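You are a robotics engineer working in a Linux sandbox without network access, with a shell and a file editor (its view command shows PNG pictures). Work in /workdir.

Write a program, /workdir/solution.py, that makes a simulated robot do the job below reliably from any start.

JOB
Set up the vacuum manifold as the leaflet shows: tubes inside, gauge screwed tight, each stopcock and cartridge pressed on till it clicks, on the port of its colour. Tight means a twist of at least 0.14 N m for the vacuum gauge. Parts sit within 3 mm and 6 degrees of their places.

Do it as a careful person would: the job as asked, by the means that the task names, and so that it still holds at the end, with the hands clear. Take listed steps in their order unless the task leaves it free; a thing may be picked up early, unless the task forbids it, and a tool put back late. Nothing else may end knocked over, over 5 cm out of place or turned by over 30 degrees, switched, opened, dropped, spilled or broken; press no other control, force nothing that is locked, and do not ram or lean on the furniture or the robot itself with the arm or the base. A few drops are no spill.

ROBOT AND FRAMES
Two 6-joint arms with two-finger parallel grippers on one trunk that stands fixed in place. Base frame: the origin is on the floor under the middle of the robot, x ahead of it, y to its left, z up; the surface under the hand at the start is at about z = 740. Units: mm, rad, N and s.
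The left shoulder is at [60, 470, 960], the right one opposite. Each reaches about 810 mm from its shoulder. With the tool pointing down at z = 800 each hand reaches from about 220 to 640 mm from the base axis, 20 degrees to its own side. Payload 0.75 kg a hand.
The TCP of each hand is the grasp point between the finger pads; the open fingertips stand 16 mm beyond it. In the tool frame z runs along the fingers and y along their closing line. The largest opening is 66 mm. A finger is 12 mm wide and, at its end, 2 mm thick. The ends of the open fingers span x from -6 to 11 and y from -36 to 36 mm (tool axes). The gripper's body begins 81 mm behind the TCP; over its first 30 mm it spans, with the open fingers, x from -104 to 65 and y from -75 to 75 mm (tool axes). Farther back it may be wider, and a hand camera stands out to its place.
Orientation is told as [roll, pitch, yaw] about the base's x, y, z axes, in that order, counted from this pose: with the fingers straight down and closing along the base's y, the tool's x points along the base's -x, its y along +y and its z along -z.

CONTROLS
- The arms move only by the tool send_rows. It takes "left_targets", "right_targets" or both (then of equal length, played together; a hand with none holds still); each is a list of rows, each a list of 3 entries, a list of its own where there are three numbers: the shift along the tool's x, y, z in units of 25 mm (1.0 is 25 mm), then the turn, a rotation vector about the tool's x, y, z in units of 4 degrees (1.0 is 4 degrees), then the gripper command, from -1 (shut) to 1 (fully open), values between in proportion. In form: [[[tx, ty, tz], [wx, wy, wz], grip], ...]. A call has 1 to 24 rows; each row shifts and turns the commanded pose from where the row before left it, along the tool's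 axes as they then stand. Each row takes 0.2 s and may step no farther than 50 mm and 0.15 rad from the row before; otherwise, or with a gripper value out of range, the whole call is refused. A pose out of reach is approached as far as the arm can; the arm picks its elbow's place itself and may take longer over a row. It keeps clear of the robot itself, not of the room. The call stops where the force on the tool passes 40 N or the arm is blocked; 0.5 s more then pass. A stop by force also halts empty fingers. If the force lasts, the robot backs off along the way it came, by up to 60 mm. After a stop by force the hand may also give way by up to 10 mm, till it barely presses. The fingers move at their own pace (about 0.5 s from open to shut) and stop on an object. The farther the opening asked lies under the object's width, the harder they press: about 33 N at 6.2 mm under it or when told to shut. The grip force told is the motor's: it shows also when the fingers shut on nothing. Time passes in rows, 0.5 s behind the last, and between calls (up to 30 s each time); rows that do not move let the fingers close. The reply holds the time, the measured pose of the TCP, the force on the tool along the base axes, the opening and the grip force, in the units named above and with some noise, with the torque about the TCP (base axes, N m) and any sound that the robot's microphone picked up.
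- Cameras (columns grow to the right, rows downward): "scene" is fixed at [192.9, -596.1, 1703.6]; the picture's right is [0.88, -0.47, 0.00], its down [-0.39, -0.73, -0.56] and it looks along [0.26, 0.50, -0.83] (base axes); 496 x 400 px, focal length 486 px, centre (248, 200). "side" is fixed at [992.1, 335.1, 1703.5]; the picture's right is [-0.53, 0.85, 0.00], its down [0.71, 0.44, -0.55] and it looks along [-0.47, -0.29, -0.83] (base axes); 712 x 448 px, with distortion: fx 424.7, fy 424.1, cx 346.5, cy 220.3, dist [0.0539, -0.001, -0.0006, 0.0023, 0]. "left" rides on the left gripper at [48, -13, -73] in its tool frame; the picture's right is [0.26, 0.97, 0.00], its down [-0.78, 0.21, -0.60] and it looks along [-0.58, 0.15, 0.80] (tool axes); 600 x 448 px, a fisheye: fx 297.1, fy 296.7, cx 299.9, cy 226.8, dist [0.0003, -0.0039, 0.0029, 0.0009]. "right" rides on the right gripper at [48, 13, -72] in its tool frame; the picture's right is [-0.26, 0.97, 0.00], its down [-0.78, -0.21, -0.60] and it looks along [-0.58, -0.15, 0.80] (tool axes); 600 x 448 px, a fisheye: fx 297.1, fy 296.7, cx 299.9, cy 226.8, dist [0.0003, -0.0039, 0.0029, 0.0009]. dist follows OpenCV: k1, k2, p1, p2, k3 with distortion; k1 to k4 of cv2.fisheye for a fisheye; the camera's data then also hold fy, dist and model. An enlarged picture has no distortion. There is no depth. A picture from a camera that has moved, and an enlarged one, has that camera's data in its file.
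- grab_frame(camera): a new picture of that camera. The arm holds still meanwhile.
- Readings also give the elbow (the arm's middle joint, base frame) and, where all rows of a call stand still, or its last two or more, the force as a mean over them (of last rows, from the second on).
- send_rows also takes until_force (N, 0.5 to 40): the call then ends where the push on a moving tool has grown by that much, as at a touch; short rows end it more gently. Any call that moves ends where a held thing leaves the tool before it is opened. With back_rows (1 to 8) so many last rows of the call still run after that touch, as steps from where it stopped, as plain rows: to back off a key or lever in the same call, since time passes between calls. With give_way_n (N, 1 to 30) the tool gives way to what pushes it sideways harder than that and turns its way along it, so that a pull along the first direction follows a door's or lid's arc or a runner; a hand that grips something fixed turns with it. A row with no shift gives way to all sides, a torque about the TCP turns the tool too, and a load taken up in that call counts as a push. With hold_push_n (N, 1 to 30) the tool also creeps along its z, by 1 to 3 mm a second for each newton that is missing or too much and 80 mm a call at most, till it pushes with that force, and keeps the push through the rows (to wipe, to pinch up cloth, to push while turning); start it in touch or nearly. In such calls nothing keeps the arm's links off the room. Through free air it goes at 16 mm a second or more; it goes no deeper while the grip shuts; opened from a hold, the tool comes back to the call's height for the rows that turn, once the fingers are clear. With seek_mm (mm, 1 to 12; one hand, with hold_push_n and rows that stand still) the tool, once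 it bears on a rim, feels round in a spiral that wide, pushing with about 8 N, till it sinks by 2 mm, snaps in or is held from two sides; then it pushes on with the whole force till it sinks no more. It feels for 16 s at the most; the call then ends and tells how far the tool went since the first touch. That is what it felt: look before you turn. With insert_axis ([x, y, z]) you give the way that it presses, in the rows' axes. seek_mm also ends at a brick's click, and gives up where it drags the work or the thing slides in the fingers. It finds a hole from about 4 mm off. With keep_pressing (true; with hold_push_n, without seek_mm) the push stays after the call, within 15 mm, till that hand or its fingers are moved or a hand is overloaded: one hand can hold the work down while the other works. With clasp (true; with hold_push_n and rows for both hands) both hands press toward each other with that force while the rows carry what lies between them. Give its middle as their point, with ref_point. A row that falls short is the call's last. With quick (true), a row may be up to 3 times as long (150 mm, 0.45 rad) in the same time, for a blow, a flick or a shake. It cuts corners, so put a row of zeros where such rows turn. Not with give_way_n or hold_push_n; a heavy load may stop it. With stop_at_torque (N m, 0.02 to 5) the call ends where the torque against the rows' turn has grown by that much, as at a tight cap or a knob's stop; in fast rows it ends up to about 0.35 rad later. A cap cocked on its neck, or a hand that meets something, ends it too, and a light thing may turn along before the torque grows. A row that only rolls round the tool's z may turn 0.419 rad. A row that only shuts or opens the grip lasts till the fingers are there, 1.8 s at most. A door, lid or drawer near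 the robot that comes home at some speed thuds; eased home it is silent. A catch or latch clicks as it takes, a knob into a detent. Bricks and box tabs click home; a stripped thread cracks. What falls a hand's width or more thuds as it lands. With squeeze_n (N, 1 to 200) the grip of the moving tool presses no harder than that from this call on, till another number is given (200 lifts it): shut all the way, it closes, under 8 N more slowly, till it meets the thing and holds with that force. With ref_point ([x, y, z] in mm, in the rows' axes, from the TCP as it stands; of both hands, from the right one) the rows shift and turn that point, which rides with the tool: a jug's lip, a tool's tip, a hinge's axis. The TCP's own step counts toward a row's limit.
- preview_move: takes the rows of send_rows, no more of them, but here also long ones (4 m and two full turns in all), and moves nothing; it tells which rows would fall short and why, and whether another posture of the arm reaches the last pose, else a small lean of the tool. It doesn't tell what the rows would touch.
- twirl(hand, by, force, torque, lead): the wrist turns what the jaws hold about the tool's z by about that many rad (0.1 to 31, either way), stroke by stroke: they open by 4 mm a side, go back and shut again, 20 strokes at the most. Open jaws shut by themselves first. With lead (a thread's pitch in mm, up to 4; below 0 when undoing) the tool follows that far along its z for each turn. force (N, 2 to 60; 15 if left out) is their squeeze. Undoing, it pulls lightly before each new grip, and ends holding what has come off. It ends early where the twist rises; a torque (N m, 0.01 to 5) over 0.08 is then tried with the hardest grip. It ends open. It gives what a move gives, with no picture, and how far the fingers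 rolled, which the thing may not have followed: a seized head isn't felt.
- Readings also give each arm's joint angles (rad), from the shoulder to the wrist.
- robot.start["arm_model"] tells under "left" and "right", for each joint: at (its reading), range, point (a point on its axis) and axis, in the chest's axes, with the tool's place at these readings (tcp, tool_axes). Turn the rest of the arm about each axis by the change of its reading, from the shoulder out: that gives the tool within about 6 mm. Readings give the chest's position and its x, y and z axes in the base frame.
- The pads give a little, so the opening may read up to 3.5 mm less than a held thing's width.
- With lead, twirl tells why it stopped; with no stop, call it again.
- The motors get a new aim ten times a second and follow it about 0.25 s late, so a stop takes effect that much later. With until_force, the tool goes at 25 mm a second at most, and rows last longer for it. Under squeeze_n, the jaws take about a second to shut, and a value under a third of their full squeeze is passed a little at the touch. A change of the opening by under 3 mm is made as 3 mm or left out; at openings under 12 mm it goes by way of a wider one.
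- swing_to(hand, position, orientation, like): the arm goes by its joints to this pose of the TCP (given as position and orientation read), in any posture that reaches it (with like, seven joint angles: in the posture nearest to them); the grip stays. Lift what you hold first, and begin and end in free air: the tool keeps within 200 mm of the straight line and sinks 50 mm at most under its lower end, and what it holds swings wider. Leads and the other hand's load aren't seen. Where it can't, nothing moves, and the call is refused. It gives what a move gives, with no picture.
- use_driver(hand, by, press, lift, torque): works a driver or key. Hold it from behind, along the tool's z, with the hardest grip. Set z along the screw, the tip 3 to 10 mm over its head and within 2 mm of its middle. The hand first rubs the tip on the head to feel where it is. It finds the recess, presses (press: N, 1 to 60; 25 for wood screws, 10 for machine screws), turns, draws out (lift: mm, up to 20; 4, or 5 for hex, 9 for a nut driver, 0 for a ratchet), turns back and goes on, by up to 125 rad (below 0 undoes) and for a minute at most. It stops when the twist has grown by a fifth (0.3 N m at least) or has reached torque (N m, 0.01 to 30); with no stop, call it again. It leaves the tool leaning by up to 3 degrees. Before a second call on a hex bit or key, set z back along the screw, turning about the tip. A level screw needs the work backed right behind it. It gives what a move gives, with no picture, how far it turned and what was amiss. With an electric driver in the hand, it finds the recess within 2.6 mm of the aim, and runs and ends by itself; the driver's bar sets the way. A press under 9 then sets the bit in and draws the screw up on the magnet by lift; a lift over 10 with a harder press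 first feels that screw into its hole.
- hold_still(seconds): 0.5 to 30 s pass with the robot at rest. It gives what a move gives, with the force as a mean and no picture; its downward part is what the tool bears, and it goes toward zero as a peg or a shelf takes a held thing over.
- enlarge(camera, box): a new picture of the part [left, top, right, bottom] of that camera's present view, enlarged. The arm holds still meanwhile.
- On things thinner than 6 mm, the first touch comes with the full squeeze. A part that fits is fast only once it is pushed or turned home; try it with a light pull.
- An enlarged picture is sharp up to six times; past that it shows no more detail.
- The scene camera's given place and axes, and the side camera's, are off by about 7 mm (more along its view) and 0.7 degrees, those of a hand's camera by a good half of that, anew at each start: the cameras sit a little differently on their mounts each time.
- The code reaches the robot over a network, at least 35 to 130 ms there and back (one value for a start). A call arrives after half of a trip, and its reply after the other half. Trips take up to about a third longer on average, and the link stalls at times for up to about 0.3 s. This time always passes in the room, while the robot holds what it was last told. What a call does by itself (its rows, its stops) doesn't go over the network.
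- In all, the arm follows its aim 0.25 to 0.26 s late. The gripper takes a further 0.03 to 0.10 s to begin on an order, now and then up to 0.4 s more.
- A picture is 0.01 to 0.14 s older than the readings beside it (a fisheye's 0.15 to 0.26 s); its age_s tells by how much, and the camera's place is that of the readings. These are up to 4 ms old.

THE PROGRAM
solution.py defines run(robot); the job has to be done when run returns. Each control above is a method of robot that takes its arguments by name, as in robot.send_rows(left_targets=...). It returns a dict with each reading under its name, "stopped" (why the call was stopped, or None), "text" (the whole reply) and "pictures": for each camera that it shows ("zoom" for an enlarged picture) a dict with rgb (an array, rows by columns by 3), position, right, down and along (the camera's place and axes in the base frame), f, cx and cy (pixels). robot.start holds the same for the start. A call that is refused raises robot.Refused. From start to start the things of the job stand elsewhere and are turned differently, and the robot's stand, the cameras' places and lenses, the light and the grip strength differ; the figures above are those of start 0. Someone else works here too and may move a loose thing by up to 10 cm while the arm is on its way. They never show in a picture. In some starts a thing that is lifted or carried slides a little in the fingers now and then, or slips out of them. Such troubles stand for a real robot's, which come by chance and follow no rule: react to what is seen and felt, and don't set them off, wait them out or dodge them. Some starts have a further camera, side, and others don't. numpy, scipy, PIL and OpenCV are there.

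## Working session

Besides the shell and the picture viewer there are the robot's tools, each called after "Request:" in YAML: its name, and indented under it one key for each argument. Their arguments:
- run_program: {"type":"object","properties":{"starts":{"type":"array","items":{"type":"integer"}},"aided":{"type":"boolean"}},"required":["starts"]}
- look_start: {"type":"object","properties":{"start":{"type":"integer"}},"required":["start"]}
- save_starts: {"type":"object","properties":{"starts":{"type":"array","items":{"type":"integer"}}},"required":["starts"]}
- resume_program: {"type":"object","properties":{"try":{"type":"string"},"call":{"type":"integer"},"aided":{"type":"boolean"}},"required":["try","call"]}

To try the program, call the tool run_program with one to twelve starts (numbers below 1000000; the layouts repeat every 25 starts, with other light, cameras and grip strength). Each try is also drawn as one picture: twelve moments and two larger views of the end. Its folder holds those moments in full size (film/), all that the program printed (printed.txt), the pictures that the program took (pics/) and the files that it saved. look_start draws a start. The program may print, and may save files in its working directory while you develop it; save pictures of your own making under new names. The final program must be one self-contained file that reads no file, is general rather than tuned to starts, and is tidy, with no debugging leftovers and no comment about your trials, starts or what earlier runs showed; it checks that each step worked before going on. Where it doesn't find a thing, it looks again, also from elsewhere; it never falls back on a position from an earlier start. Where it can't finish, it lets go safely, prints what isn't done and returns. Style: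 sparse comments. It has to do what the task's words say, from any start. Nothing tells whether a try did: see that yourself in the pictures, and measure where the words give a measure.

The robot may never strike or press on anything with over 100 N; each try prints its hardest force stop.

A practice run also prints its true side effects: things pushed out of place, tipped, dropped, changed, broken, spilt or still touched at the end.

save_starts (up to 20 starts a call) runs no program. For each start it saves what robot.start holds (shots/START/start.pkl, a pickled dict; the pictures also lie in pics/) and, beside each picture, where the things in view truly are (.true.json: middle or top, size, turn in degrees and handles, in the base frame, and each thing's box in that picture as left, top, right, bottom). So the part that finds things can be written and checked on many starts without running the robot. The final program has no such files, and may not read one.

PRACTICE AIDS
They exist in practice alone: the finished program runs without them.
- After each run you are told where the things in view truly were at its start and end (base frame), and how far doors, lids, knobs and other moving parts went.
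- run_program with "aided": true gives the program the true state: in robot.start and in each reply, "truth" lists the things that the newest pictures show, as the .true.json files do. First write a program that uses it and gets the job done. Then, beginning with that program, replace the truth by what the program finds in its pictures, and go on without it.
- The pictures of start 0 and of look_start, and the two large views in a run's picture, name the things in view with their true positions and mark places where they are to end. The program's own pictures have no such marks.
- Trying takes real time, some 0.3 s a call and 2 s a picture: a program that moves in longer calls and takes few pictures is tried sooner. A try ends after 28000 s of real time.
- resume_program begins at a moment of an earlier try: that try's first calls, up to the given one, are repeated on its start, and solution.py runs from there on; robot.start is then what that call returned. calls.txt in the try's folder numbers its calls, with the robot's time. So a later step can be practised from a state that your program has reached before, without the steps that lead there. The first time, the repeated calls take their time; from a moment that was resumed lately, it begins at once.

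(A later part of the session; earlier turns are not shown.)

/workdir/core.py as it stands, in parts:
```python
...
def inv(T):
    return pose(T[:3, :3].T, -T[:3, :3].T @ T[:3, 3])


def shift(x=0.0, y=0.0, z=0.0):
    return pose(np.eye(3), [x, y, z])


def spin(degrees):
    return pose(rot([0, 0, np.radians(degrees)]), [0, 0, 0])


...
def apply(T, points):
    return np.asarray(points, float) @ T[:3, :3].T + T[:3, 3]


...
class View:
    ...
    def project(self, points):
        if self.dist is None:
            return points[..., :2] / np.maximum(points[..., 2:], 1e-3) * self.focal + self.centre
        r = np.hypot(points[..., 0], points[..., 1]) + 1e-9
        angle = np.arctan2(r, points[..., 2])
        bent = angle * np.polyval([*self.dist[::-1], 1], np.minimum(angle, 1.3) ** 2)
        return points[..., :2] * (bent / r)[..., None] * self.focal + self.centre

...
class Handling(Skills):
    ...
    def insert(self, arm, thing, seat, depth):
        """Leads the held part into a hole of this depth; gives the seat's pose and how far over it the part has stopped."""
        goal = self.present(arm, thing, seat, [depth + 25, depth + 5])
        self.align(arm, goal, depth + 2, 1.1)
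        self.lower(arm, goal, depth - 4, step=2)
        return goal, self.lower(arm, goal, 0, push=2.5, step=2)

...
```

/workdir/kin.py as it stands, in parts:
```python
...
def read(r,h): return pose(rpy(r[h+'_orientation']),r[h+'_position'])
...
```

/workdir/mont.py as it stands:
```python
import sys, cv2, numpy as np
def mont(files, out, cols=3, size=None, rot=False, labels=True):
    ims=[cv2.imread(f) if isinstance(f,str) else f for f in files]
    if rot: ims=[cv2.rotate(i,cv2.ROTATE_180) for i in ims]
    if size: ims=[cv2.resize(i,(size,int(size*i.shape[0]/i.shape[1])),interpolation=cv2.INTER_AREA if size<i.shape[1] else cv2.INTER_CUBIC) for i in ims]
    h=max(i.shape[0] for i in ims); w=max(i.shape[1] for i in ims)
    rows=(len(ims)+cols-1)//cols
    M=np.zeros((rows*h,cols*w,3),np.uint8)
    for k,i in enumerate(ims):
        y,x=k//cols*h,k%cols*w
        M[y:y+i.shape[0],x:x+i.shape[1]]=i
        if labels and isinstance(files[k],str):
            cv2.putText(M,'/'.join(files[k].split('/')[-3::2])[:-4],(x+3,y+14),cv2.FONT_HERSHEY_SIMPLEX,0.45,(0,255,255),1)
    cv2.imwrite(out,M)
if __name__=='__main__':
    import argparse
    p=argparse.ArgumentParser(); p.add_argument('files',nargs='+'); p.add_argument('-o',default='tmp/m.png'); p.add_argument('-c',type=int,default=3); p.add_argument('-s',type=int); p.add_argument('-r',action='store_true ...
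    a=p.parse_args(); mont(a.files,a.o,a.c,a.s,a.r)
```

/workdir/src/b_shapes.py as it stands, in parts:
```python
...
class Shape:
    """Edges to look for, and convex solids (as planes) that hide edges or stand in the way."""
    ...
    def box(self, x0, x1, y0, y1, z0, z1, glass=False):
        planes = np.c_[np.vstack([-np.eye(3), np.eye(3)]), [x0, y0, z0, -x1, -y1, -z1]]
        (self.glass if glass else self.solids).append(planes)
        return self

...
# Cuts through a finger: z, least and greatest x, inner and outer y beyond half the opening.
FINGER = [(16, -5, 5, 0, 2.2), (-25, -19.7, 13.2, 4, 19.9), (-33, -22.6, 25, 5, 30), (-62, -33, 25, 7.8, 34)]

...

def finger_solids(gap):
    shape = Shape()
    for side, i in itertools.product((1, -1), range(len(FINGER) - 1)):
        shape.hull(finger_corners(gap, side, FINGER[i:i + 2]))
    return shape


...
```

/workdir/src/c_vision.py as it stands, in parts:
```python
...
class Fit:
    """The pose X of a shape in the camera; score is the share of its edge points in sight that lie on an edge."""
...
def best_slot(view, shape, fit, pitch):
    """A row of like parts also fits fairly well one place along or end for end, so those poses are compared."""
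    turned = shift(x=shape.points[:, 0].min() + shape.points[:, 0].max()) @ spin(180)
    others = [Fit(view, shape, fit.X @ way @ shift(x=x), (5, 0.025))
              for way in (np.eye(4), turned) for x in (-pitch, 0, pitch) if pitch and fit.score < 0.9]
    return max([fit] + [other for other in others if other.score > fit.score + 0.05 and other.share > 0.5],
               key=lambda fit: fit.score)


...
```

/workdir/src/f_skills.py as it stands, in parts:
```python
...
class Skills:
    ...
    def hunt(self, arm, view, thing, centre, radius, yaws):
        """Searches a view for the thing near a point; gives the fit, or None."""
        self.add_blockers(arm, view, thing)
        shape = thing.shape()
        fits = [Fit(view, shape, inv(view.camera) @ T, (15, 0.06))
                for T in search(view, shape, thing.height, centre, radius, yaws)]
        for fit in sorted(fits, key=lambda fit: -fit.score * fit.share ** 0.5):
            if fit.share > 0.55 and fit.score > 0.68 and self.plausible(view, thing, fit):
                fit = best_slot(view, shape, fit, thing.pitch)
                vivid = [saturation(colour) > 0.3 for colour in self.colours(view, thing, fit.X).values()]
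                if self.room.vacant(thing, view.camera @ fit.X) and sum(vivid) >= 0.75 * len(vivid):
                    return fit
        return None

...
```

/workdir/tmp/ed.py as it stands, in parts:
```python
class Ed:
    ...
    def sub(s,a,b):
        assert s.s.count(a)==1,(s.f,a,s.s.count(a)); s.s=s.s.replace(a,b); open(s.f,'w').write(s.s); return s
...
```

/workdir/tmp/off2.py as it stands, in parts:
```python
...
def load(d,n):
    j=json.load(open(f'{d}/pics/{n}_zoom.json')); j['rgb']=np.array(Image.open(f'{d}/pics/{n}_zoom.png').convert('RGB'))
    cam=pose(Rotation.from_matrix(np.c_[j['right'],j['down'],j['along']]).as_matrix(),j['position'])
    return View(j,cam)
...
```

```bash
cd /workdir && cat dev.py && cat tmp/devsol.py && cat lg.sh && ls runs | tail -30 && ls tmp
```

```text
"""Development harness: logging, overlays and checkpoints around core.py."""
import json, sys, os, time, pickle, traceback, numpy as np, cv2
import core
from core import *
np.set_printoptions(precision=1,suppress=True,linewidth=200,legacy='1.25')
N={'call':0,'pic':0}
def overlay(view,shape,X,im=None,k=1):
    if im is None: im=cv2.resize(view.rgb[...,::-1].astype(np.uint8),None,fx=k,fy=k,interpolation=cv2.INTER_CUBIC)
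    P,uv,n,w,sh=view.edges(shape,X)
    if len(P):
        off,f=view.nearest_edge(uv,n,3,2.0)
        for p,o,g in zip(uv,off,f): cv2.circle(im,tuple((((p+.5)*k-.5)*16).astype(int)),18,(0,255,0) if g and abs(o)<1.1 else (0,0,255),-1,cv2.LINE_AA,4)
    return im
def save(name,im):
    os.makedirs('ov',exist_ok=True); cv2.imwrite(f"ov/{N['call']:03d}_{name}.jpg",im,[1,90])
class Proxy:
    def __init__(s,robot): s.r=robot; s.start=robot.start; s.Refused=robot.Refused
    def __getattr__(s,k):
        f=getattr(s.r,k)
        def g(**kw):
            N['call']+=1
            r=f(**kw)
            if k in('enlarge','grab_frame') and 'truth' in r: N['truth']=r['truth']; print(json.dumps([N['call'],r['truth']]),file=open('truth.txt','a'))
            extra=[l for l in r['text'].split('\n') if l and not l.startswith(('stops so far','time_s','left_','right_','chest','left joints','right joints')) and k not in('enlarge','grab_frame')]
            if extra or r.get('stopped'): log('  >>',k,r.get('stopped'),'|',' / '.join(extra)[:400])
            return r
        return g
def log(*a): print(f"[{N['call']}]",*a,file=open('log.txt','a'),flush=True)
def wrapm(cls,name,after):
    f=getattr(cls,name)
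    def g(s,*a,**k):
        t=time.process_time(); r=f(s,*a,**k); after(s,r,time.process_time()-t,*a,**k); return r
    setattr(cls,name,g)
_init=Fit.__init__
def finit(s,view,shape,X,*a,**k):
    _init(s,view,shape,X,*a,**k); s.view,s.shape,s.X0=view,shape,X; N.setdefault('fits',[]).append(s); N['fits']=N['fits'][-30:]
Fit.__init__=finit
_refit=core.refit
def refit2(*a,**k):
    f=_refit(*a,**k); N['last']=f; N.setdefault('refits',[]).append(f); N['refits']=N['refits'][-3:]; return f
core.refit=refit2
_bs=core.best_slot
def bs2(view,shape,fit,pitch):
    f=_bs(view,shape,fit,pitch); N['slot']=f
    if f is not fit: log('SLOT switch %.2f -> %.2f'%(fit.score,f.score))
    return f
core.best_slot=bs2
def bestfit(view=None):
    v=view or N['fits'][-1].view; sh=N['fits'][-1].shape
    return max([f for f in N['fits'] if f.view is v and f.shape is sh],key=lambda f:f.score)
def a_lens(s,r,t,arm):
    f=bestfit(); log('lens',arm.side,r,'%.2f'%f.score,arm.lens[:3,3],np.degrees(rotvec(arm.lens[:3,:3])),'%.1fs'%t); save('lens',overlay(f.view,f.shape,f.X))
def a_hunt(s,r,t,arm,view,thing,*a):
    fs=[f for f in N['fits'] if f.view is view and f.shape is N['fits'][-1].shape]
    log('hunt',arm.side,thing.name,None if r is None else ((view.camera@r.X)[:3,3],round(yaw_of(view.camera@r.X),1),'lean %.1f'%lean_of(view.camera@r.X),'%.2f %.2f'%(r.score,r.share)),'all',' '.join('%.2f/%.2f'%(f.score,f.share) for f in fs),'%.1fs'%t)
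    log('   best',[(round(f.score,2),round(lean_of(view.camera@f.X)),round((view.camera@f.X)[2,3]),[round(float(saturation(c)),2) for c in s.colours(view,thing,f.X).values()]) for f in sorted(fs,key=lambda f:-f.score*f.share**.5)[:1]])
    f=r or bestfit(view); save('hunt_'+thing.name.replace(' ','_'),overlay(view,f.shape,f.X))
def a_measure(s,r,t,arm,thing,*a,**k):
    f=N['last'] if thing.fallen else N['slot']; d=untwist(inv(N['pred'])@f.X)
    log('measure',arm.side,thing.name,'FAIL' if r is None else (r[:3,3],round(yaw_of(r),1),'lean %.1f'%lean_of(r)),'sc %.2f sh %.2f n %d'%(f.score,f.share,f.count),'d',d[:3],np.degrees(d[3:]),'%.1fs'%t)
    save(thing.name.replace(' ','_'),overlay(f.view,f.shape,f.X)); dump(thing.name,f,thing.parts)
_m=Skills.measure
def m2(s,arm,thing,*a,**k):
    N['pred']=inv(arm.place()@arm.lens)@thing.pose; return _m(s,arm,thing,*a,**k)
Skills.measure=m2
wrapm(Skills,'calibrate_lens',a_lens); wrapm(Skills,'hunt',a_hunt); wrapm(Skills,'measure',a_measure)
def a_move(name):
    def f(s,r,t,arm,goal,*a,**k):
        h=arm.place(); log(name,arm.side,goal[:3,3],'miss',h[:3,3]-goal[:3,3],'%.1f deg'%np.degrees(apart(h,goal)[1]),'gap',arm.gap,'str %.0f'%arm.stretch(goal),'q5 %.2f'%arm.q[4],'bias',arm.bias*1000)
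    return f
for n in ('travel','slide'): wrapm(Skills,n,a_move(n))
def report(job):
    for arm in job.arms: log('calib',arm.side,np.degrees(arm.offsets),arm.flange[:3,3],np.degrees(rotvec(arm.flange[:3,:3])))
    for t in job.room.things: log('thing',t.name,t.spot)
def checkpoint(job,name):
    rb=job.robot; job.robot=None
    for a in job.arms: a.robot=None
    keep={k:job.__dict__.pop(k) for k in ('view','fit') if k in job.__dict__}
    pickle.dump((N['call'],job),open(f'ck_{name}.pkl','wb'))
    job.robot=rb; job.__dict__.update(keep); log('checkpoint',name)
def restore(robot,f):
    N['call'],job=pickle.load(open(f,'rb')); job.robot=Proxy(robot)
    kinds={k.name:k for k in (TUBE,STOPCOCK,CARTRIDGE,GAUGE)}
    for t,b in zip(job.room.things,Room(job.arms).things):
        t.__dict__.setdefault('hues',{}); t.body=b.body; t.parts,t.slots=[{k:(kinds[v[0].name],v[1]) for k,v in p.items()} for p in (t.parts,t.slots)]
    return job
def a_inspect(s,r,t,arm,*a,**k):
    f=N['last']; H=arm.held.pose if r else arm.lens@f.X; d=untwist(inv(N['held'])@H); p=apply(H,arm.held.point)
    log('inspect',arm.held.name,r,'sc %.2f sh %.2f n %d'%(f.score,f.share,f.count),'pinch',p,'tip d',H[:3,3]-N['held'][:3,3],'rot',np.degrees(N['held'][:3,:3]@d[3:]),'lean %.1f'%lean_of(arm.place()@H),'gap',arm.gap,'%.1fs'%t)
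    save('held_'+arm.held.name.replace(' ','_'),overlay(f.view,f.shape,f.X)); dump('held_'+arm.held.name,f,{})
_i=Handling.inspect
def i2(s,arm,*a,**k):
    N['held']=arm.held.pose.copy(); return _i(s,arm,*a,**k)
Handling.inspect=i2
wrapm(Handling,'inspect',a_inspect)
def frc(arm): return np.array(arm.reply.get(arm.side+'_mean force') or arm.reply[arm.side+'_contact_force'])
def a_lower(s,r,t,arm,goal,height,push=0,**k):
    d=untwist(inv(goal)@arm.place()@arm.held.pose); log('lower to',round(height,1),'push',push,'got',d[:3],np.degrees(d[3:]),'F',frc(arm),'gap',arm.gap)
wrapm(Handling,'lower',a_lower)
wrapm(Skills,'jaws',lambda s,r,t,*a,**k:log('jaws',[(x.side,o,x.gap,x.reply[x.side+'_grasp_force'],x.place()[:3,3]) for x,o in a]))
wrapm(Job,'tank_place',lambda s,r,t:log('tank_place',r[:3,3],yaw_of(r),'%.1fs'%t))
wrapm(Job,'take',lambda s,r,t,*a:log('took',a[1],'%.1fs'%t))
_lt=core.lever_turn
def lt2(*a):
    r=_lt(*a); log('lever',r); return r
core.lever_turn=lt2
_rg=Job.regain
def rg2(s):
    log('RETRY',repr(sys.exc_info()[1])); checkpoint(s,'retry%d'%N['call'])
    names=[a.held.name for a in s.arms if a.held]; _rg(s)
    if N.get('aided'): log('TRUTH',[(k[:18],v['centre'],v['tilt'],v['yaw']) for k,v in truth(s.robot).items() if any(n in k for n in names+['tank'])])
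Job.regain=rg2
wrapm(Job,'read_colours',lambda s,r,t,*a:log('colours',np.degrees(np.angle(r)),np.abs(r)*100))
def steps(job,names):
    N['aided']='truth' in job.robot.start
    try:
        for n in names:
            log('=====',n); p=n.split(':'); job.attempt(getattr(job,p[0]),*map(int,p[1:])); checkpoint(job,n.replace(':',''))
    except Exception: log(traceback.format_exc()); print('AT',n,N['call'],traceback.format_exc()[-200:]); job.give_up()
    report(job); judge(job)

_l=Arm.learn
def l2(s):
    print(s.side,s.load,*s.q,*s.sense,*(s.angles(s.aim)-s.lead(s.q,0*s.sense)+s.bias),file=open('learn.txt','a')); _l(s)
Arm.learn=l2
def a_watch(s,r,t):
    arm=s.left; f=N['refits'][-2]
    log('watch held sc %.2f n %d'%(f.score,f.count),'FAIL' if r is None else (untwist(inv(r)@arm.place()@arm.held.pose)*[1,1,1,57,57,57],'vs tank',untwist(inv(s.room.tank.pose)@r)*[1,1,1,57,57,57]))
    im=overlay(f.view,s.room.tank.shape(),N['last'].X); f.view.blockers=f.view.blockers[:1]; save('watch',overlay(f.view,f.shape,f.X,im))
wrapm(Job,'watch',a_watch)

_s=Skills.send
def s2(s,rows,**k):
    _s(s,rows,**k)
    for a in rows:
        aim=a.aim; g=a.felt_aim()
        print(N['call'],a.side,a.load,a.push,*a.q,*(g[:3,3]-aim[:3,3]),*rotvec(g[:3,:3]@aim[:3,:3].T),*(a.angles(g)-a.angles(aim)),*a.sense,file=open('drift.txt','a'))
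Skills.send=s2

def a_roll(s,r,t,goal,*a,**k):
    arm=s.right; T=inv(goal)@arm.place()@arm.held.pose; log('roll',T[:3,3],'q6 %.2f'%arm.q[5],'F',frc(arm),'Tz',s.twist_felt(),'gap',arm.gap)
wrapm(Job,'roll',a_roll)
wrapm(Job,'match',lambda s,r,t,*a:log('match',r,np.degrees(np.angle(s.port_hues)),np.degrees(np.angle([a[0].hues[k] for k in r]))))

def dump(name,f,parts):
    if not N.get('dump'): return
    v=f.view; os.makedirs('pk',exist_ok=True)
    pic=dict(rgb=v.rgb.astype(np.uint8),f=v.focal[0],fy=v.focal[1],cx=v.centre[0]+.5,cy=v.centre[1]+.5,dist=v.dist,model='fisheye' if v.dist is not None else '')
    pickle.dump((pic,v.camera,v.blockers[:1],f.X,{k:p[1] for k,p in parts.items()}),open(f"pk/{N['call']:03d}_{name.replace(' ','_')}.pkl",'wb'))
wrapm(Job,'press',lambda s,r,t,goal,*a:log('press',r,'h %.1f'%s.height_over(s.right,goal),frc(s.right)))
ALL=['prepare','draw_tank','put_carrier']+['put_tube:%d'%i for i in range(5)]+['centre_carrier','put_lid','put_gauge']+['put_cock:%d'%i for i in range(5)]+['put_cartridge:%d'%i for i in range(5)]+['check']

wrapm(Job,'dip_in',lambda s,r,t,rim,dip:log('dip_in',r,untwist(inv(rim)@s.left.place()@s.left.held.pose)*[1,1,1,57,57,57]))
def truth(robot):
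    out={}
    for c in ('scene','side','right','left'):
        try: t=robot.grab_frame(camera=c).get('truth',[])
        except Exception: continue
        for x in t: out[x['name']+(str(x['centre']) if x['name']=='collection tube' else '')]=x
    return out
def judge(job):
    t=truth(job.robot)
    if 'manifold tank' not in t: return
    k=t['manifold tank']; yaw=k['yaw'] if abs(wrap(k['yaw']+90))<90 else k['yaw']+180
    T=inv(shift(*k['centre'][:2],740)@spin(yaw)); bad=[]; worst=[0,0]
    want={'tube carrier':(0,0,54),'manifold lid':(0,0,115.5),'vacuum gauge':(100,-15,151)}
    for c,p in zip(('red','yellow','green','blue','purple'),PORTS):
        want[c+' stopcock']=(p[0]+2,p[1],147.5); want[c+' cartridge']=(*p,193.5)
    tubes=sorted([n for n in t if n.startswith('collection')],key=lambda n:apply(T,t[n]['centre'])[0])
    for n,p in zip(tubes,PORTS): want[n]=(*p,54.5)
    if len(tubes)<5: bad.append('%d tubes seen'%len(tubes))
    yaws=[]
    for n,p in want.items():
        if n not in t: bad.append(n+' unseen'); continue
        d=apply(T,t[n]['centre'])-p; a=max(t[n]['tilt'],abs(wrap(t[n]['yaw']-yaw)) if 'stopcock' in n or n in('tube carrier','manifold lid') else 0)
        if 'stopcock' in n: yaws.append(wrap(t[n]['yaw']-yaw))
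        log('judge',n,d,a)
        worst=[max(worst[0],np.linalg.norm(d)),max(worst[1],a)]
        if np.linalg.norm(d)>3.5 or a>5: bad.append(n[:18])
    print('JUDGE','OK' if not bad else ('BAD',len(bad),bad[:5]),'worst %.1f mm %d deg'%tuple(worst),'yaws',yaws,'calls',N['call'])

# ---- practice drops: opens the fingers on purpose to exercise the recovery
DROPS={}
_s3=Skills.send
def s3(s,rows,**k):
    for a in rows:
        plan=DROPS.get(a.held.name) if a.held and a.grip==0 and a.held.thing.carried and not a.held.fast and not (a.held.thing.fallen and not N.get('again')) else None
        if plan:
            if plan[0]<len(rows[a]) and len(rows)==1:
                n=max(plan.pop(0),1); r=rows[a][:n]; g=2*min(a.gap+8,66)/66-1
                for i in range(0,n,22): s.call('send_rows',**{a.side+'_targets':r[i:i+22]+([[[0,0,0],[0,0,0],g]]*2 if i+22>=n else [])})
                s.call('send_rows',**{a.side+'_targets':[[[0,0,0],[0,0,0],g]]*3+[[[0,0,0],[0,0,0],-1]]*(4 if a.gap<0 else 0)})
                a.aim=a.felt_aim(); a.held.last=a.place()@a.held.pose; a.held.lost=True; a.grip=min(a.gap,66)
                log('DROP',a.held.name,a.held.last[:3,3]); raise Lost('test drop')
            plan[0]-=len(rows[a])
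    _s3(s,rows,**k)
Skills.send=s3
def pinfo(thing,T): return '%s lean %.0f yaw %.0f'%((T@thing.middle)[:3,3],lean_of(T),yaw_of(T))
def a_fitfallen(s,r,t,view,thing,poses,count,sigma):
    n=len(poses); N['last']=r[0] if r else N['fits'][-1]
    if n>5: log('fit_fallen',thing.name,n,pinfo(thing,view.camera@r[0].X) if r else None,' '.join('%.2f/%d/%.0f'%(f.score,f.count,lean_of(view.camera@f.X)) for f in r[:4]),'%.1fs'%t)
    if r and n>5: save('fallen%d'%n,overlay(view,thing.body,r[0].X))
    os.makedirs('pk',exist_ok=True); pickle.dump((view,thing,np.array(poses,np.float32)),open(f"pk/{N['call']:03d}_fallen.pkl",'wb'))
wrapm(Skills,'fit_fallen',a_fitfallen)
wrapm(Handling,'righting',lambda s,r,t,part,*a:log('righting','tool lean %.0f -> %.0f'%(180-lean_of(part.pose@r[0]),180-lean_of(r[1]@r[0])),pinfo(part,r[1]),r[2],'%.1fs'%t))
import sys; sys.path.insert(0,'/workdir')
from dev import *
def run(robot):
    N['dump']=1
    steps(Job(Proxy(robot)),ALL)
#!/bin/bash
# usage: lg.sh [run prefix] [width]
d=$(ls -d /workdir/runs/${1:-}* | tail -1)
sed 's/ bias.*//; s/array//g; s/  */ /g; s/\[ /[/g; s/ \]/]/g' $d/log.txt | cut -c1-${2:-200}
029_start25
029_start26
029_start27
029_start28
029_start29
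029_start30
029_start31
029_start32
029_start33
029_start34
029_start6
030_start28
030_start34
030_start35
030_start36
030_start37
030_start50
030_start51
030_start52
030_start53
030_start54
031_start52
032_start28
032_start55
032_start56
032_start57
033_start28
033_start55
033_start56
033_start58
a.png
b.png
ba0.png
ba1.png
ba2.png
ba3.png
ba4.png
ba5.png
c.png
carr.py
devsol.py
ed.py
events.py
fallback_027.py
fr.py
fr2.py
fr3.py
fr4.py
fr5.py
g1.py
g2.py
gV.pkl
h.py
init.pkl
lever.py
lever2.py
lever3.py
lever4.py
lever5.py
lever6.py
obs.pkl
off2.py
src_v1
src_v2
src_v3
src_v4
tr.py
yaws.py
```

```bash
cd /workdir && ./lg.sh 033_start58 170 | grep -n "FAIL" | head -20; ./lg.sh 033_start56 170 | grep -n "FAIL" | head; ls runs/033_start58/ov | head -80 | tr '\n' ' '
```

```text
106:[98] measure right gauge FAIL sc 0.14 sh 1.00 n 31 d [-9.6 7.3 27.2] [0.9 0.9 -0.] 0.4s
118:[112] measure right gauge FAIL sc 0.56 sh 1.00 n 106 d [0.4 7.4 -2.7] [-0.1 -0.5 -0.] 0.4s
125:[120] measure right stopcock rack FAIL sc 0.48 sh 0.62 n 167 d [1.1 -4.7 -1.5] [0.2 0.4 0.5] 0.8s
130:[127] measure right stopcock rack FAIL sc 0.53 sh 0.63 n 182 d [-0.7 -4.5 -4.2] [0.6 0.8 0.6] 0.8s
135:[134] measure right stopcock rack FAIL sc 0.61 sh 0.62 n 206 d [-0.8 -3.9 -2.9] [0.6 0.9 0.5] 0.8s
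167:[172] measure right gauge FAIL sc 0.58 sh 1.00 n 109 d [2.6 5.1 -2.6] [-2.1 -3.3 -0.] 0.4s
174:[180] measure right stopcock rack FAIL sc 0.56 sh 0.66 n 205 d [-0.4 -4.1 -3.2] [0.2 0.9 0.5] 0.6s
179:[187] measure right stopcock rack FAIL sc 0.52 sh 0.64 n 183 d [-0.4 -4.2 -3.] [0.1 0.8 0.5] 0.7s
187:[197] measure right stopcock rack FAIL sc 0.62 sh 0.64 n 223 d [-0.8 -0.2 -0.6] [0.2 0.8 0.2] 0.8s
234:[245] measure right gauge FAIL sc 0.09 sh 0.51 n 13 d [52. 32.6 -7.3] [2. 0.1 0.] 0.4s
241:[254] measure right gauge FAIL sc 0.52 sh 0.84 n 63 d [-57.6 -45.8 -5.2] [-0.1 -0.4 -0.] 0.4s
307:[326] measure right stopcock rack FAIL sc 0.60 sh 0.65 n 217 d [-0.7 -1.1 -1.1] [0.4 0.9 -0.2] 0.8s
315:[336] measure right stopcock rack FAIL sc 0.63 sh 0.57 n 202 d [-0.8 -0.6 -0.5] [0.3 0.8 -0.2] 0.7s
373:[397] measure right gauge FAIL sc 0.22 sh 1.00 n 68 d [-8.1 22.4 6.3] [3.2 -0.6 -0.] 0.4s
380:[407] measure right gauge FAIL sc 0.60 sh 1.00 n 131 d [-3.5 -4. -8.4] [0.5 -1.2 0.] 0.3s
417:[447] measure right stopcock rack FAIL sc 0.63 sh 0.66 n 231 d [1.8 -0.6 -0.9] [-0.1 0.2 -0.2] 0.7s
422:[454] measure right stopcock rack FAIL sc 0.63 sh 0.68 n 239 d [1.9 -0.4 -0.7] [-0.2 0.2 -0.2] 0.7s
427:[461] measure right stopcock rack FAIL sc 0.60 sh 0.67 n 226 d [2.1 -0.5 -0.5] [-0.2 0.1 -0.2] 0.7s
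461:[500] measure right stopcock rack FAIL sc 0.61 sh 0.68 n 232 d [2. -0.3 -0.8] [-0.1 0.1 -0.2] 0.8s
466:[507] measure right stopcock rack FAIL sc 0.59 sh 0.68 n 224 d [2.4 -0.7 -0.9] [-0.1 -0.2 -0.2] 0.8s
77:[63] measure right gauge FAIL sc 0.27 sh 1.00 n 77 d [-0.3 3.6 -6.8] [0.3 -1.4 0.] 0.4s
121:[111] measure right stopcock rack FAIL sc 0.46 sh 0.85 n 203 d [-0.5 0.5 -0.5] [-0. 0.1 -0.2] 0.8s
126:[118] measure right stopcock rack FAIL sc 0.44 sh 0.82 n 189 d [-0.5 0.1 -0.1] [-0. 0.1 -0.] 0.8s
131:[125] measure right stopcock rack FAIL sc 0.46 sh 0.81 n 202 d [-0.6 0.3 -0.5] [-0.1 0.2 -0.2] 0.8s
182:[182] measure right stopcock rack FAIL sc 0.41 sh 0.79 n 172 d [-0.8 0.4 -0.3] [0.1 0.2 -0.1] 0.8s
187:[189] measure right stopcock rack FAIL sc 0.43 sh 0.81 n 186 d [-0.7 0.3 -0.3] [-0.1 0.4 -0.1] 0.8s
192:[196] measure right stopcock rack FAIL sc 0.44 sh 0.81 n 191 d [-0.7 0.5 -0.3] [-0. 0.2 -0.1] 0.8s
005_lens.jpg 007_hunt_lid.jpg 007_hunt_tank.jpg 007_hunt_tube_carrier.jpg 009_tube_carrier.jpg 011_hunt_lid.jpg 011_hunt_tank.jpg 013_lid.jpg 015_hunt_tank.jpg 017_tank.jpg 019_tank.jpg 022_lens.jpg 024_hunt_cartridge_rack.jpg 024_hunt_stopcock_rack.jpg 024_hunt_tube_rack.jpg 026_stopcock_rack.jpg 028_cartridge_rack.jpg 030_hunt_tube_rack.jpg 032_tube_rack.jpg 034_tank.jpg 038_stopcock_rack.jpg 041_stopcock_rack.jpg 044_held_gauge.jpg 057_fallen3038.jpg 058_fallen62.jpg 061_gauge.jpg 064_fallen3038.jpg 065_fallen62.jpg 070_gauge.jpg 077_held_gauge.jpg 080_held_gauge.jpg 089_fallen3038.jpg 094_fallen3038.jpg 095_fallen62.jpg 098_gauge.jpg 101_fallen3038.jpg 103_fallen62.jpg 106_fallen3038.jpg 107_fallen62.jpg 112_gauge.jpg 116_held_gauge.jpg 119_held_gauge.jpg 120_stopcock_rack.jpg 123_stopcock_rack.jpg 126_held_gauge.jpg 127_stopcock_rack.jpg 130_stopcock_rack.jpg 133_held_gauge.jpg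 134_stopcock_rack.jpg 137_stopcock_rack.jpg 141_held_gauge.jpg 154_fallen3038.jpg 155_fallen62.jpg 158_gauge.jpg 161_fallen3038.jpg 163_fallen62.jpg 166_fallen3038.jpg 167_fallen62.jpg 172_gauge.jpg 176_held_gauge.jpg 179_held_gauge.jpg 180_stopcock_rack.jpg 183_stopcock_rack.jpg 186_held_gauge.jpg 187_stopcock_rack.jpg 190_stopcock_rack.jpg 193_held_gauge.jpg 194_stopcock_rack.jpg 196_held_gauge.jpg 197_stopcock_rack.jpg 204_stopcock_rack.jpg 207_stopcock_rack.jpg 211_held_gauge.jpg 213_held_gauge.jpg 222_stopcock_rack.jpg 225_stopcock_rack.jpg 228_held_gauge.jpg 241_fallen3038.jpg 242_fallen62.jpg 245_gauge.jpg 
```

```bash
cd /workdir && python3 mont.py runs/033_start58/ov/120_stopcock_rack.jpg runs/033_start58/ov/447_stopcock_rack.jpg runs/033_start56/ov/111_stopcock_rack.jpg runs/033_start56/ov/182_stopcock_rack.jpg -o tmp/a.png -c 2 -s 600
```

```text
(no output)
```

View /workdir/tmp/a.png

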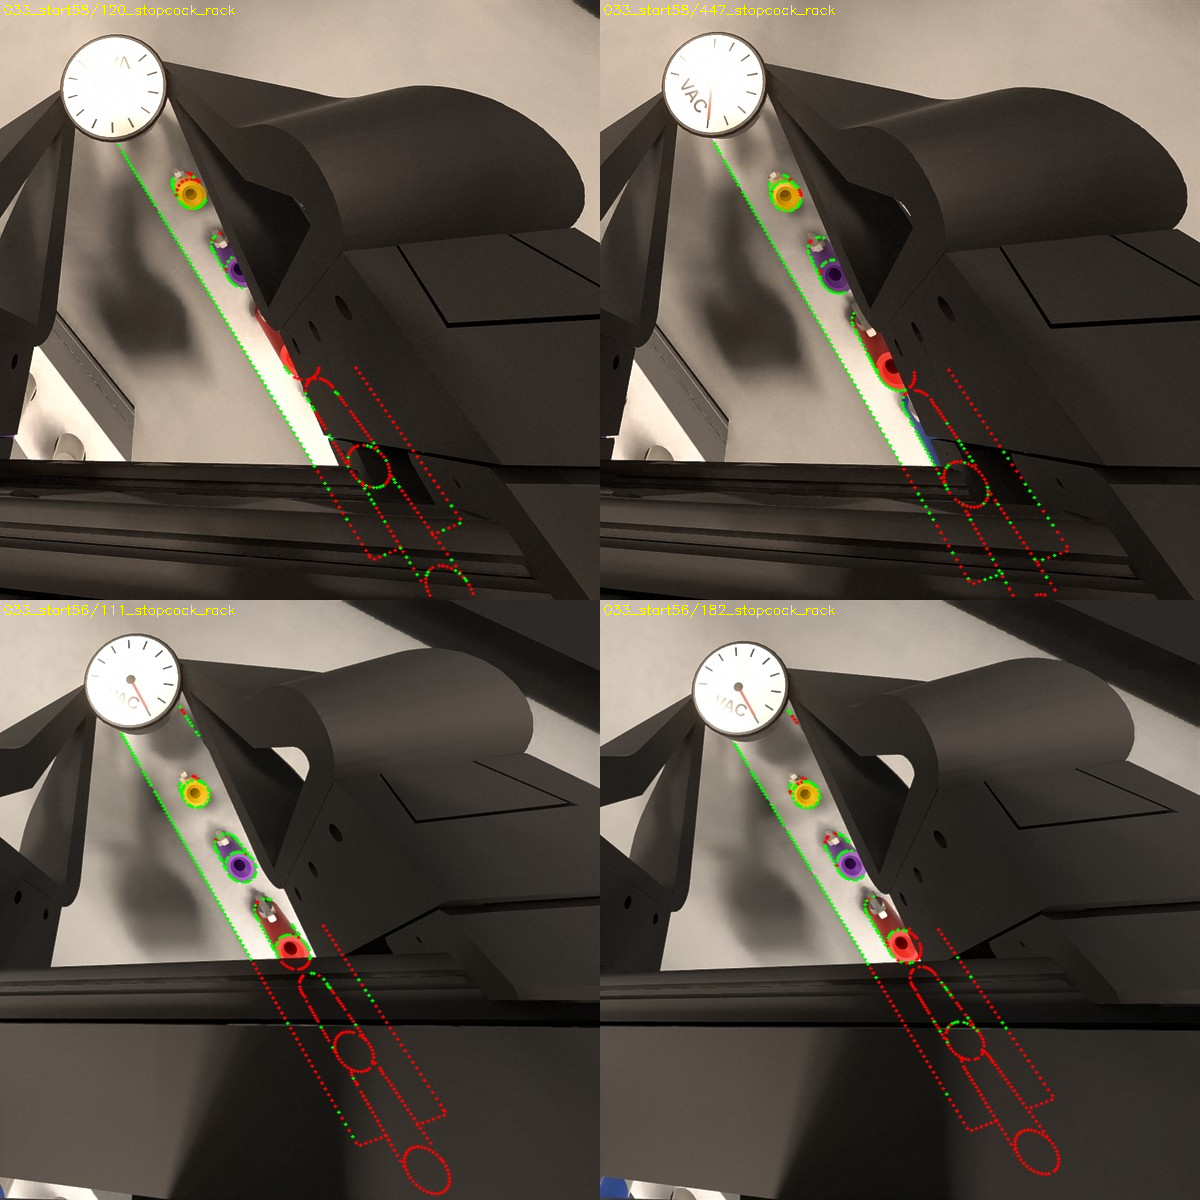

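```bash
cd /workdir && cat > tmp/body.py <<'E'
import sys; sys.path.insert(0,'/workdir')
import pickle, numpy as np, cv2, glob
from core import *
fs=sorted(glob.glob('runs/033_start5[68]/pk/*fallen.pkl'))
out=[]
for f in fs:
    v,th,p=pickle.load(open(f,'rb'))
    if v.dist is None: continue
    lens=inv(v.blockers[0][1])
    im=cv2.resize((np.sqrt(v.rgb[...,::-1]/255)*255).astype(np.uint8),None,fx=2,fy=2)
    for x,z,c in ((-20,-62,(0,255,0)),(-20,-66,(255,0,0)),(-20,-70,(0,0,255)),(-20,-50,(0,255,255))):
        P=np.array([(x,y,z) for y in range(-60,61,5)],float)
        for u in v.project(apply(inv(lens),P)): cv2.circle(im,tuple((2*u).astype(int)),2,c,-1)
    out.append(im); print(f,lens[:3,3],lens[:3,2])
    if len(out)==1: break
cv2.imwrite('tmp/a.png',np.vstack(out))
E
python3 tmp/body.py
```

```text
runs/033_start56/pk/057_fallen.pkl [ 43.19517179   7.85430115 -76.72568086] [-0.57895956 -0.15531565  0.80042669]
```

View /workdir/tmp/a.png

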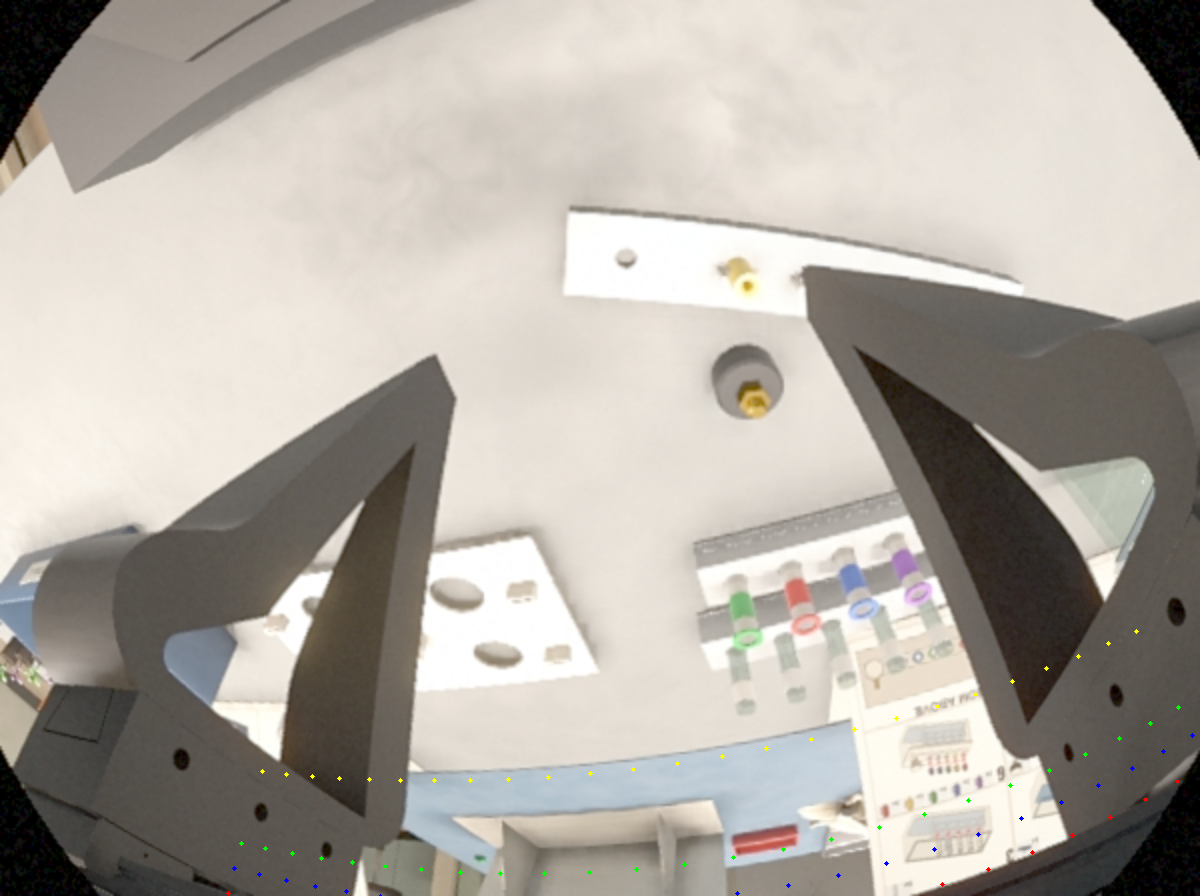

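```bash
cd /workdir && PYTHONPATH=tmp python3 - <<'E'
from ed import Ed
e=Ed('src/b_shapes.py')
e.sub("(-62, -33, 25, 7.8, 34)]","(-72, -36, 25, 8.8, 34)]")
e.sub("""def finger_solids(gap):
    shape = Shape()
""","""def hand_solids(gap):
    shape = Shape().box(-100, -10, -100, 100, -130, -69)
""")
for f in ('f_skills','h_job'):
    s=open(f'src/{f}.py').read().replace('finger_solids','hand_solids'); open(f'src/{f}.py','w').write(s)
e=Ed('src/c_vision.py')
e.sub("""    turned = shift(x=shape.points[:, 0].min() + shape.points[:, 0].max()) @ spin(180)
    others = [Fit(view, shape, fit.X @ way @ shift(x=x), (5, 0.025))
              for way in (np.eye(4), turned) for x in (-pitch, 0, pitch) if pitch and fit.score < 0.9]
""","""    others = [Fit(view, shape, fit.X @ spin(yaw) @ shift(x=x), (5, 0.025))
              for yaw in (0, 180) for x in (-pitch, 0, pitch) if pitch and fit.score < 0.9]
""")
e=Ed('src/f_skills.py')
e.sub("sum(vivid) >= 0.75 * len(vivid)","2 * sum(vivid) >= len(vivid)")
E
./build.sh; ./lg.sh 033_start55 190 | sed -n '/^\[19[0-9]\]/,$p' | head -40; ./lg.sh 033_start56 190 | tail -32;  ls runs/033_start55/ov | tail -32 | tr '\n' ' '
```

```text
[190] jaws [('right', 46.4, 46.4, 0.1, ([379. , -384.1, 983.9]))]
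[191] jaws [('right', 66.0, 65.9, 0.0, ([379.1, -384.2, 984.1]))]
[193] slide left [326.2 419.3 993.8] miss [-0.1 0. -0.1] 0.0 deg gap 65.9 str 356 q5 1.32
[194] slide right [378.5 -384.3 1023.1] miss [0.3 -0.1 -1.3] 0.1 deg gap 65.9 str 421 q5 1.40
[198] TRUTH [('manifold tank', [485.0, 64.0, 793.0], 0, -88.0)]
[199] travel right [336.4 -375.7 975.9] miss [0.5 -1.8 0.3] 0.3 deg gap 65.9 str 364 q5 1.25
[200] fit_fallen gauge 3038 [382.6 -388.4 762.5] lean 5 yaw 0 0.77/60/5 0.57/37/59 0.55/33/56 0.50/34/55 18.2s
[201] fit_fallen gauge 62 [384.5 -387.6 768.6] lean 4 yaw 0 0.48/103/4 1.7s
[202] travel right [246.4 -375.7 975.9] miss [0.1 -0.7 -1.4] 0.2 deg gap 65.9 str 301 q5 1.28
[203] fit_fallen gauge 3038 [385.4 -387.9 766.4] lean 3 yaw 0 0.79/50/3 0.60/31/57 0.58/32/59 0.56/29/58 17.3s
[204] fit_fallen gauge 62 [383.5 -387. 774.4] lean 0 yaw -0 0.57/129/0 2.0s
[205] fit_fallen gauge 62 None 2.2s
[206] travel right [426.4 -375.7 975.9] miss [-1.3 -0.1 0.1] 0.3 deg gap 65.9 str 437 q5 1.29
[207] fit_fallen gauge 3038 [378.9 -388.7 754.] lean 3 yaw -0 0.68/41/3 0.59/39/60 0.54/32/64 0.49/17/88 19.4s
[208] fit_fallen gauge 62 [381. -386.1 769.3] lean 1 yaw 0 0.51/90/1 2.1s
[209] fit_fallen gauge 62 None 1.8s
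[210] travel right [336.4 -495.7 975.9] miss [0. 0.3 1.8] 0.4 deg gap 65.9 str 352 q5 1.25
[211] fit_fallen gauge 3038 [381.9 -384.3 765.3] lean 6 yaw -0 0.83/62/6 0.82/62/6 0.91/21/60 0.91/20/59 20.4s
[212] fit_fallen gauge 62 [386.1 -383.7 767.7] lean 4 yaw -0 0.49/103/4 2.3s
[213] fit_fallen gauge 62 [446.5 -674.7 755.8] lean 176 yaw -180 0.77/50/176 0.56/42/90 0.55/42/63 0.53/39/89 1.2s
[214] fit_fallen gauge 62 None 2.4s
[215] travel right [336.4 -255.7 975.9] miss [0.3 0. -1.1] 0.1 deg gap 65.9 str 412 q5 1.27
[216] fit_fallen gauge 3038 [381.5 -392.4 765.7] lean 4 yaw -0 0.84/56/4 0.83/56/5 0.64/34/59 0.60/31/59 20.9s
[217] fit_fallen gauge 62 [384.2 -394. 768.1] lean 3 yaw 0 0.50/109/3 2.1s
[218] fit_fallen gauge 62 None 2.1s
[219] fit_fallen gauge 62 None 1.3s
[221] travel right [176.4 -575.7 975.9] miss [0.6 0.2 2.5] 0.6 deg gap 65.9 str 267 q5 1.36
[222] fit_fallen gauge 3038 [422.9 -666.3 760.9] lean 10 yaw 0 0.58/35/10 0.58/32/58 19.3s
[223] fit_fallen gauge 62 [444.6 -672.7 759.1] lean 179 yaw -180 0.52/102/179 0.47/96/83 2.3s
[225] travel right [176.4 -175.7 975.9] miss [0.6 0.2 0.5] 0.4 deg gap 65.9 str 383 q5 1.26
[226] fit_fallen gauge 3038 [392.1 -354. 761.8] lean 54 yaw 156 0.53/19/54 0.51/20/55 0.50/16/55 18.5s
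[227] fit_fallen gauge 62 None 1.8s
[229] travel right [496.4 -575.7 975.9] miss [-0.2 1.2 -1.9] 0.6 deg gap 65.9 str 499 q5 1.40
[230] fit_fallen gauge 3038 [441.3 -666.6 752.3] lean 1 yaw 0 0.70/48/1 0.60/44/2 0.58/43/2 0.57/42/59 20.5s
[231] fit_fallen gauge 62 None 2.3s
[232] fit_fallen gauge 62 None 2.3s
[233] fit_fallen gauge 62 None 2.1s
[234] travel right [496.4 -175.7 975.9] miss [-0.5 2.6 -1.5] 0.2 deg gap 65.9 str 570 q5 1.60
[235] fit_fallen gauge 4154 [693.3 -271.2 760.2] lean 92 yaw -108 0.80/17/92 0.61/14/58 0.62/13/58 0.54/20/64 26.4s
[236] fit_fallen gauge 62 None 2.1s
[278] fit_fallen gauge 62 [539.6 -572.9 764.3] lean 6 yaw 1 0.64/112/6 2.4s
[279] fit_fallen gauge 62 None 2.4s
[280] travel right [498.3 -164.6 954.3] miss [0.3 0.6 -0.4] 0.5 deg gap 65.9 str 538 q5 1.30
[281] fit_fallen gauge 4340 [638.6 -207.9 762.9] lean 90 yaw 95 0.66/30/90 0.61/21/94 0.57/12/63 0.52/15/57 26.4s
[282] fit_fallen gauge 62 None 2.2s
[283] fit_fallen gauge 62 None 2.2s
[284] fit_fallen gauge 62 None 1.0s
[284] Traceback (most recent call last):
 File "solution.py", line 14, in run
 try: job.attempt(step); print('ok',N['call'])
 ~~~~~~~~~~~^^^^^^
 File "/workdir/core.py", line 1848, in attempt
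 return step(*arguments)
 File "solution.py", line 10, in step
 job.take(room.cocks,('gauge',0),shift(420,-100,880),56,20)
 ~~~~~~~~^^^^^^^^^^^^^^^^^^^^^^^^^^^^^^^^^^^^^^^^^^^^^^^^^^
 File "/workdir/dev.py", line 32, in g
 t=time.process_time(); r=f(s,*a,**k); after(s,r,time.process_time()-t,*a,**k); return r
 ~^^^^^^^^^^
 File "/workdir/core.py", line 1646, in take
 self.stand_up(rack, key)
 ~~~~~~~~~~~~~^^^^^^^^^^^
 File "/workdir/core.py", line 1378, in stand_up
 off = inv(rack.pose @ shift(*position)) @ self.locate(arm, part)
 ~~~~~~~~~~~^^^^^^^^^^^
 File "/workdir/core.py", line 1185, in locate
 return self.find_fallen(arm, thing)
 ~~~~~~~~~~~~~~~~^^^^^^^^^^^^
 File "/workdir/core.py", line 1161, in find_fallen
 raise Failed(f'the {thing.name} is not found after its fall')
core.Failed: the gauge is not found after its fall

298_fallen62.jpg 301_fallen3038.jpg 302_fallen62.jpg 306_fallen3038.jpg 307_fallen62.jpg 308_fallen62.jpg 311_fallen3038.jpg 312_fallen62.jpg 317_fallen3038.jpg 318_fallen62.jpg 324_fallen3038.jpg 329_fallen4154.jpg 330_fallen62.jpg 340_fallen3038.jpg 341_fallen62.jpg 344_fallen3038.jpg 345_fallen62.jpg 348_fallen3038.jpg 349_fallen62.jpg 350_fallen62.jpg 353_fallen3038.jpg 354_fallen62.jpg 355_fallen62.jpg 358_fallen3038.jpg 359_fallen62.jpg 364_fallen3038.jpg 365_fallen62.jpg 368_fallen3038.jpg 372_fallen3038.jpg 377_fallen4154.jpg 378_fallen62.jpg 380_fallen62.jpg 
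```

```bash
cd /workdir && ./lg.sh 033_start56 190 | grep -n "RETRY\|DROP\|=====\|righting\|TRUTH\|slipped\|left the" ; python3 mont.py runs/033_start55/ov/200_fallen3038.jpg runs/033_start55/ov/201_fallen62.jpg runs/033_start55/ov/204_fallen62.jpg runs/033_start55/ov/213_fallen62.jpg -o tmp/a.png -c 2 -s 600
```

```text
50:[35] ===== 0
61:[46] DROP gauge [321.7 -387.7 779.6]
62:[46] RETRY Lost('test drop')
68:[55] TRUTH [('manifold tank', [513.0, 50.0, 793.0], 0, -95.0)]
72:[58] righting tool lean 40 -> 50 [420. -370.1 759.9] lean 90 yaw -0 False 0.6s
110:[98] righting tool lean 45 -> 45 [326. -384.6 769.] lean 0 yaw -129 True 0.1s
134:[128] RETRY Failed('the stopcock rack is not seen past the gauge')
147:[145] TRUTH [('manifold tank', [513.0, 50.0, 793.0], 0, -95.0)]
167:[165] righting tool lean 45 -> 45 [324.8 -384.5 769.3] lean 0 yaw -130 True 0.1s
195:[199] RETRY Failed('the stopcock rack is not seen past the gauge')
206:[214] TRUTH [('manifold tank', [513.0, 50.0, 793.0], 0, -95.0)]
219:[227] righting tool lean 45 -> 45 [324.4 -384.6 769.4] lean 0 yaw -130 True 0.1s
226:[235] >> send_rows stopped in row 7 (right hand): the held thing left the tool; the commanded pose is now the measured one | stopped in row 7 (right hand): the held thing left the tool; the 
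227:[235] RETRY Lost('the gauge has slipped out of the fingers')
233:[244] TRUTH [('manifold tank', [513.0, 50.0, 793.0], 0, -95.0)]
```

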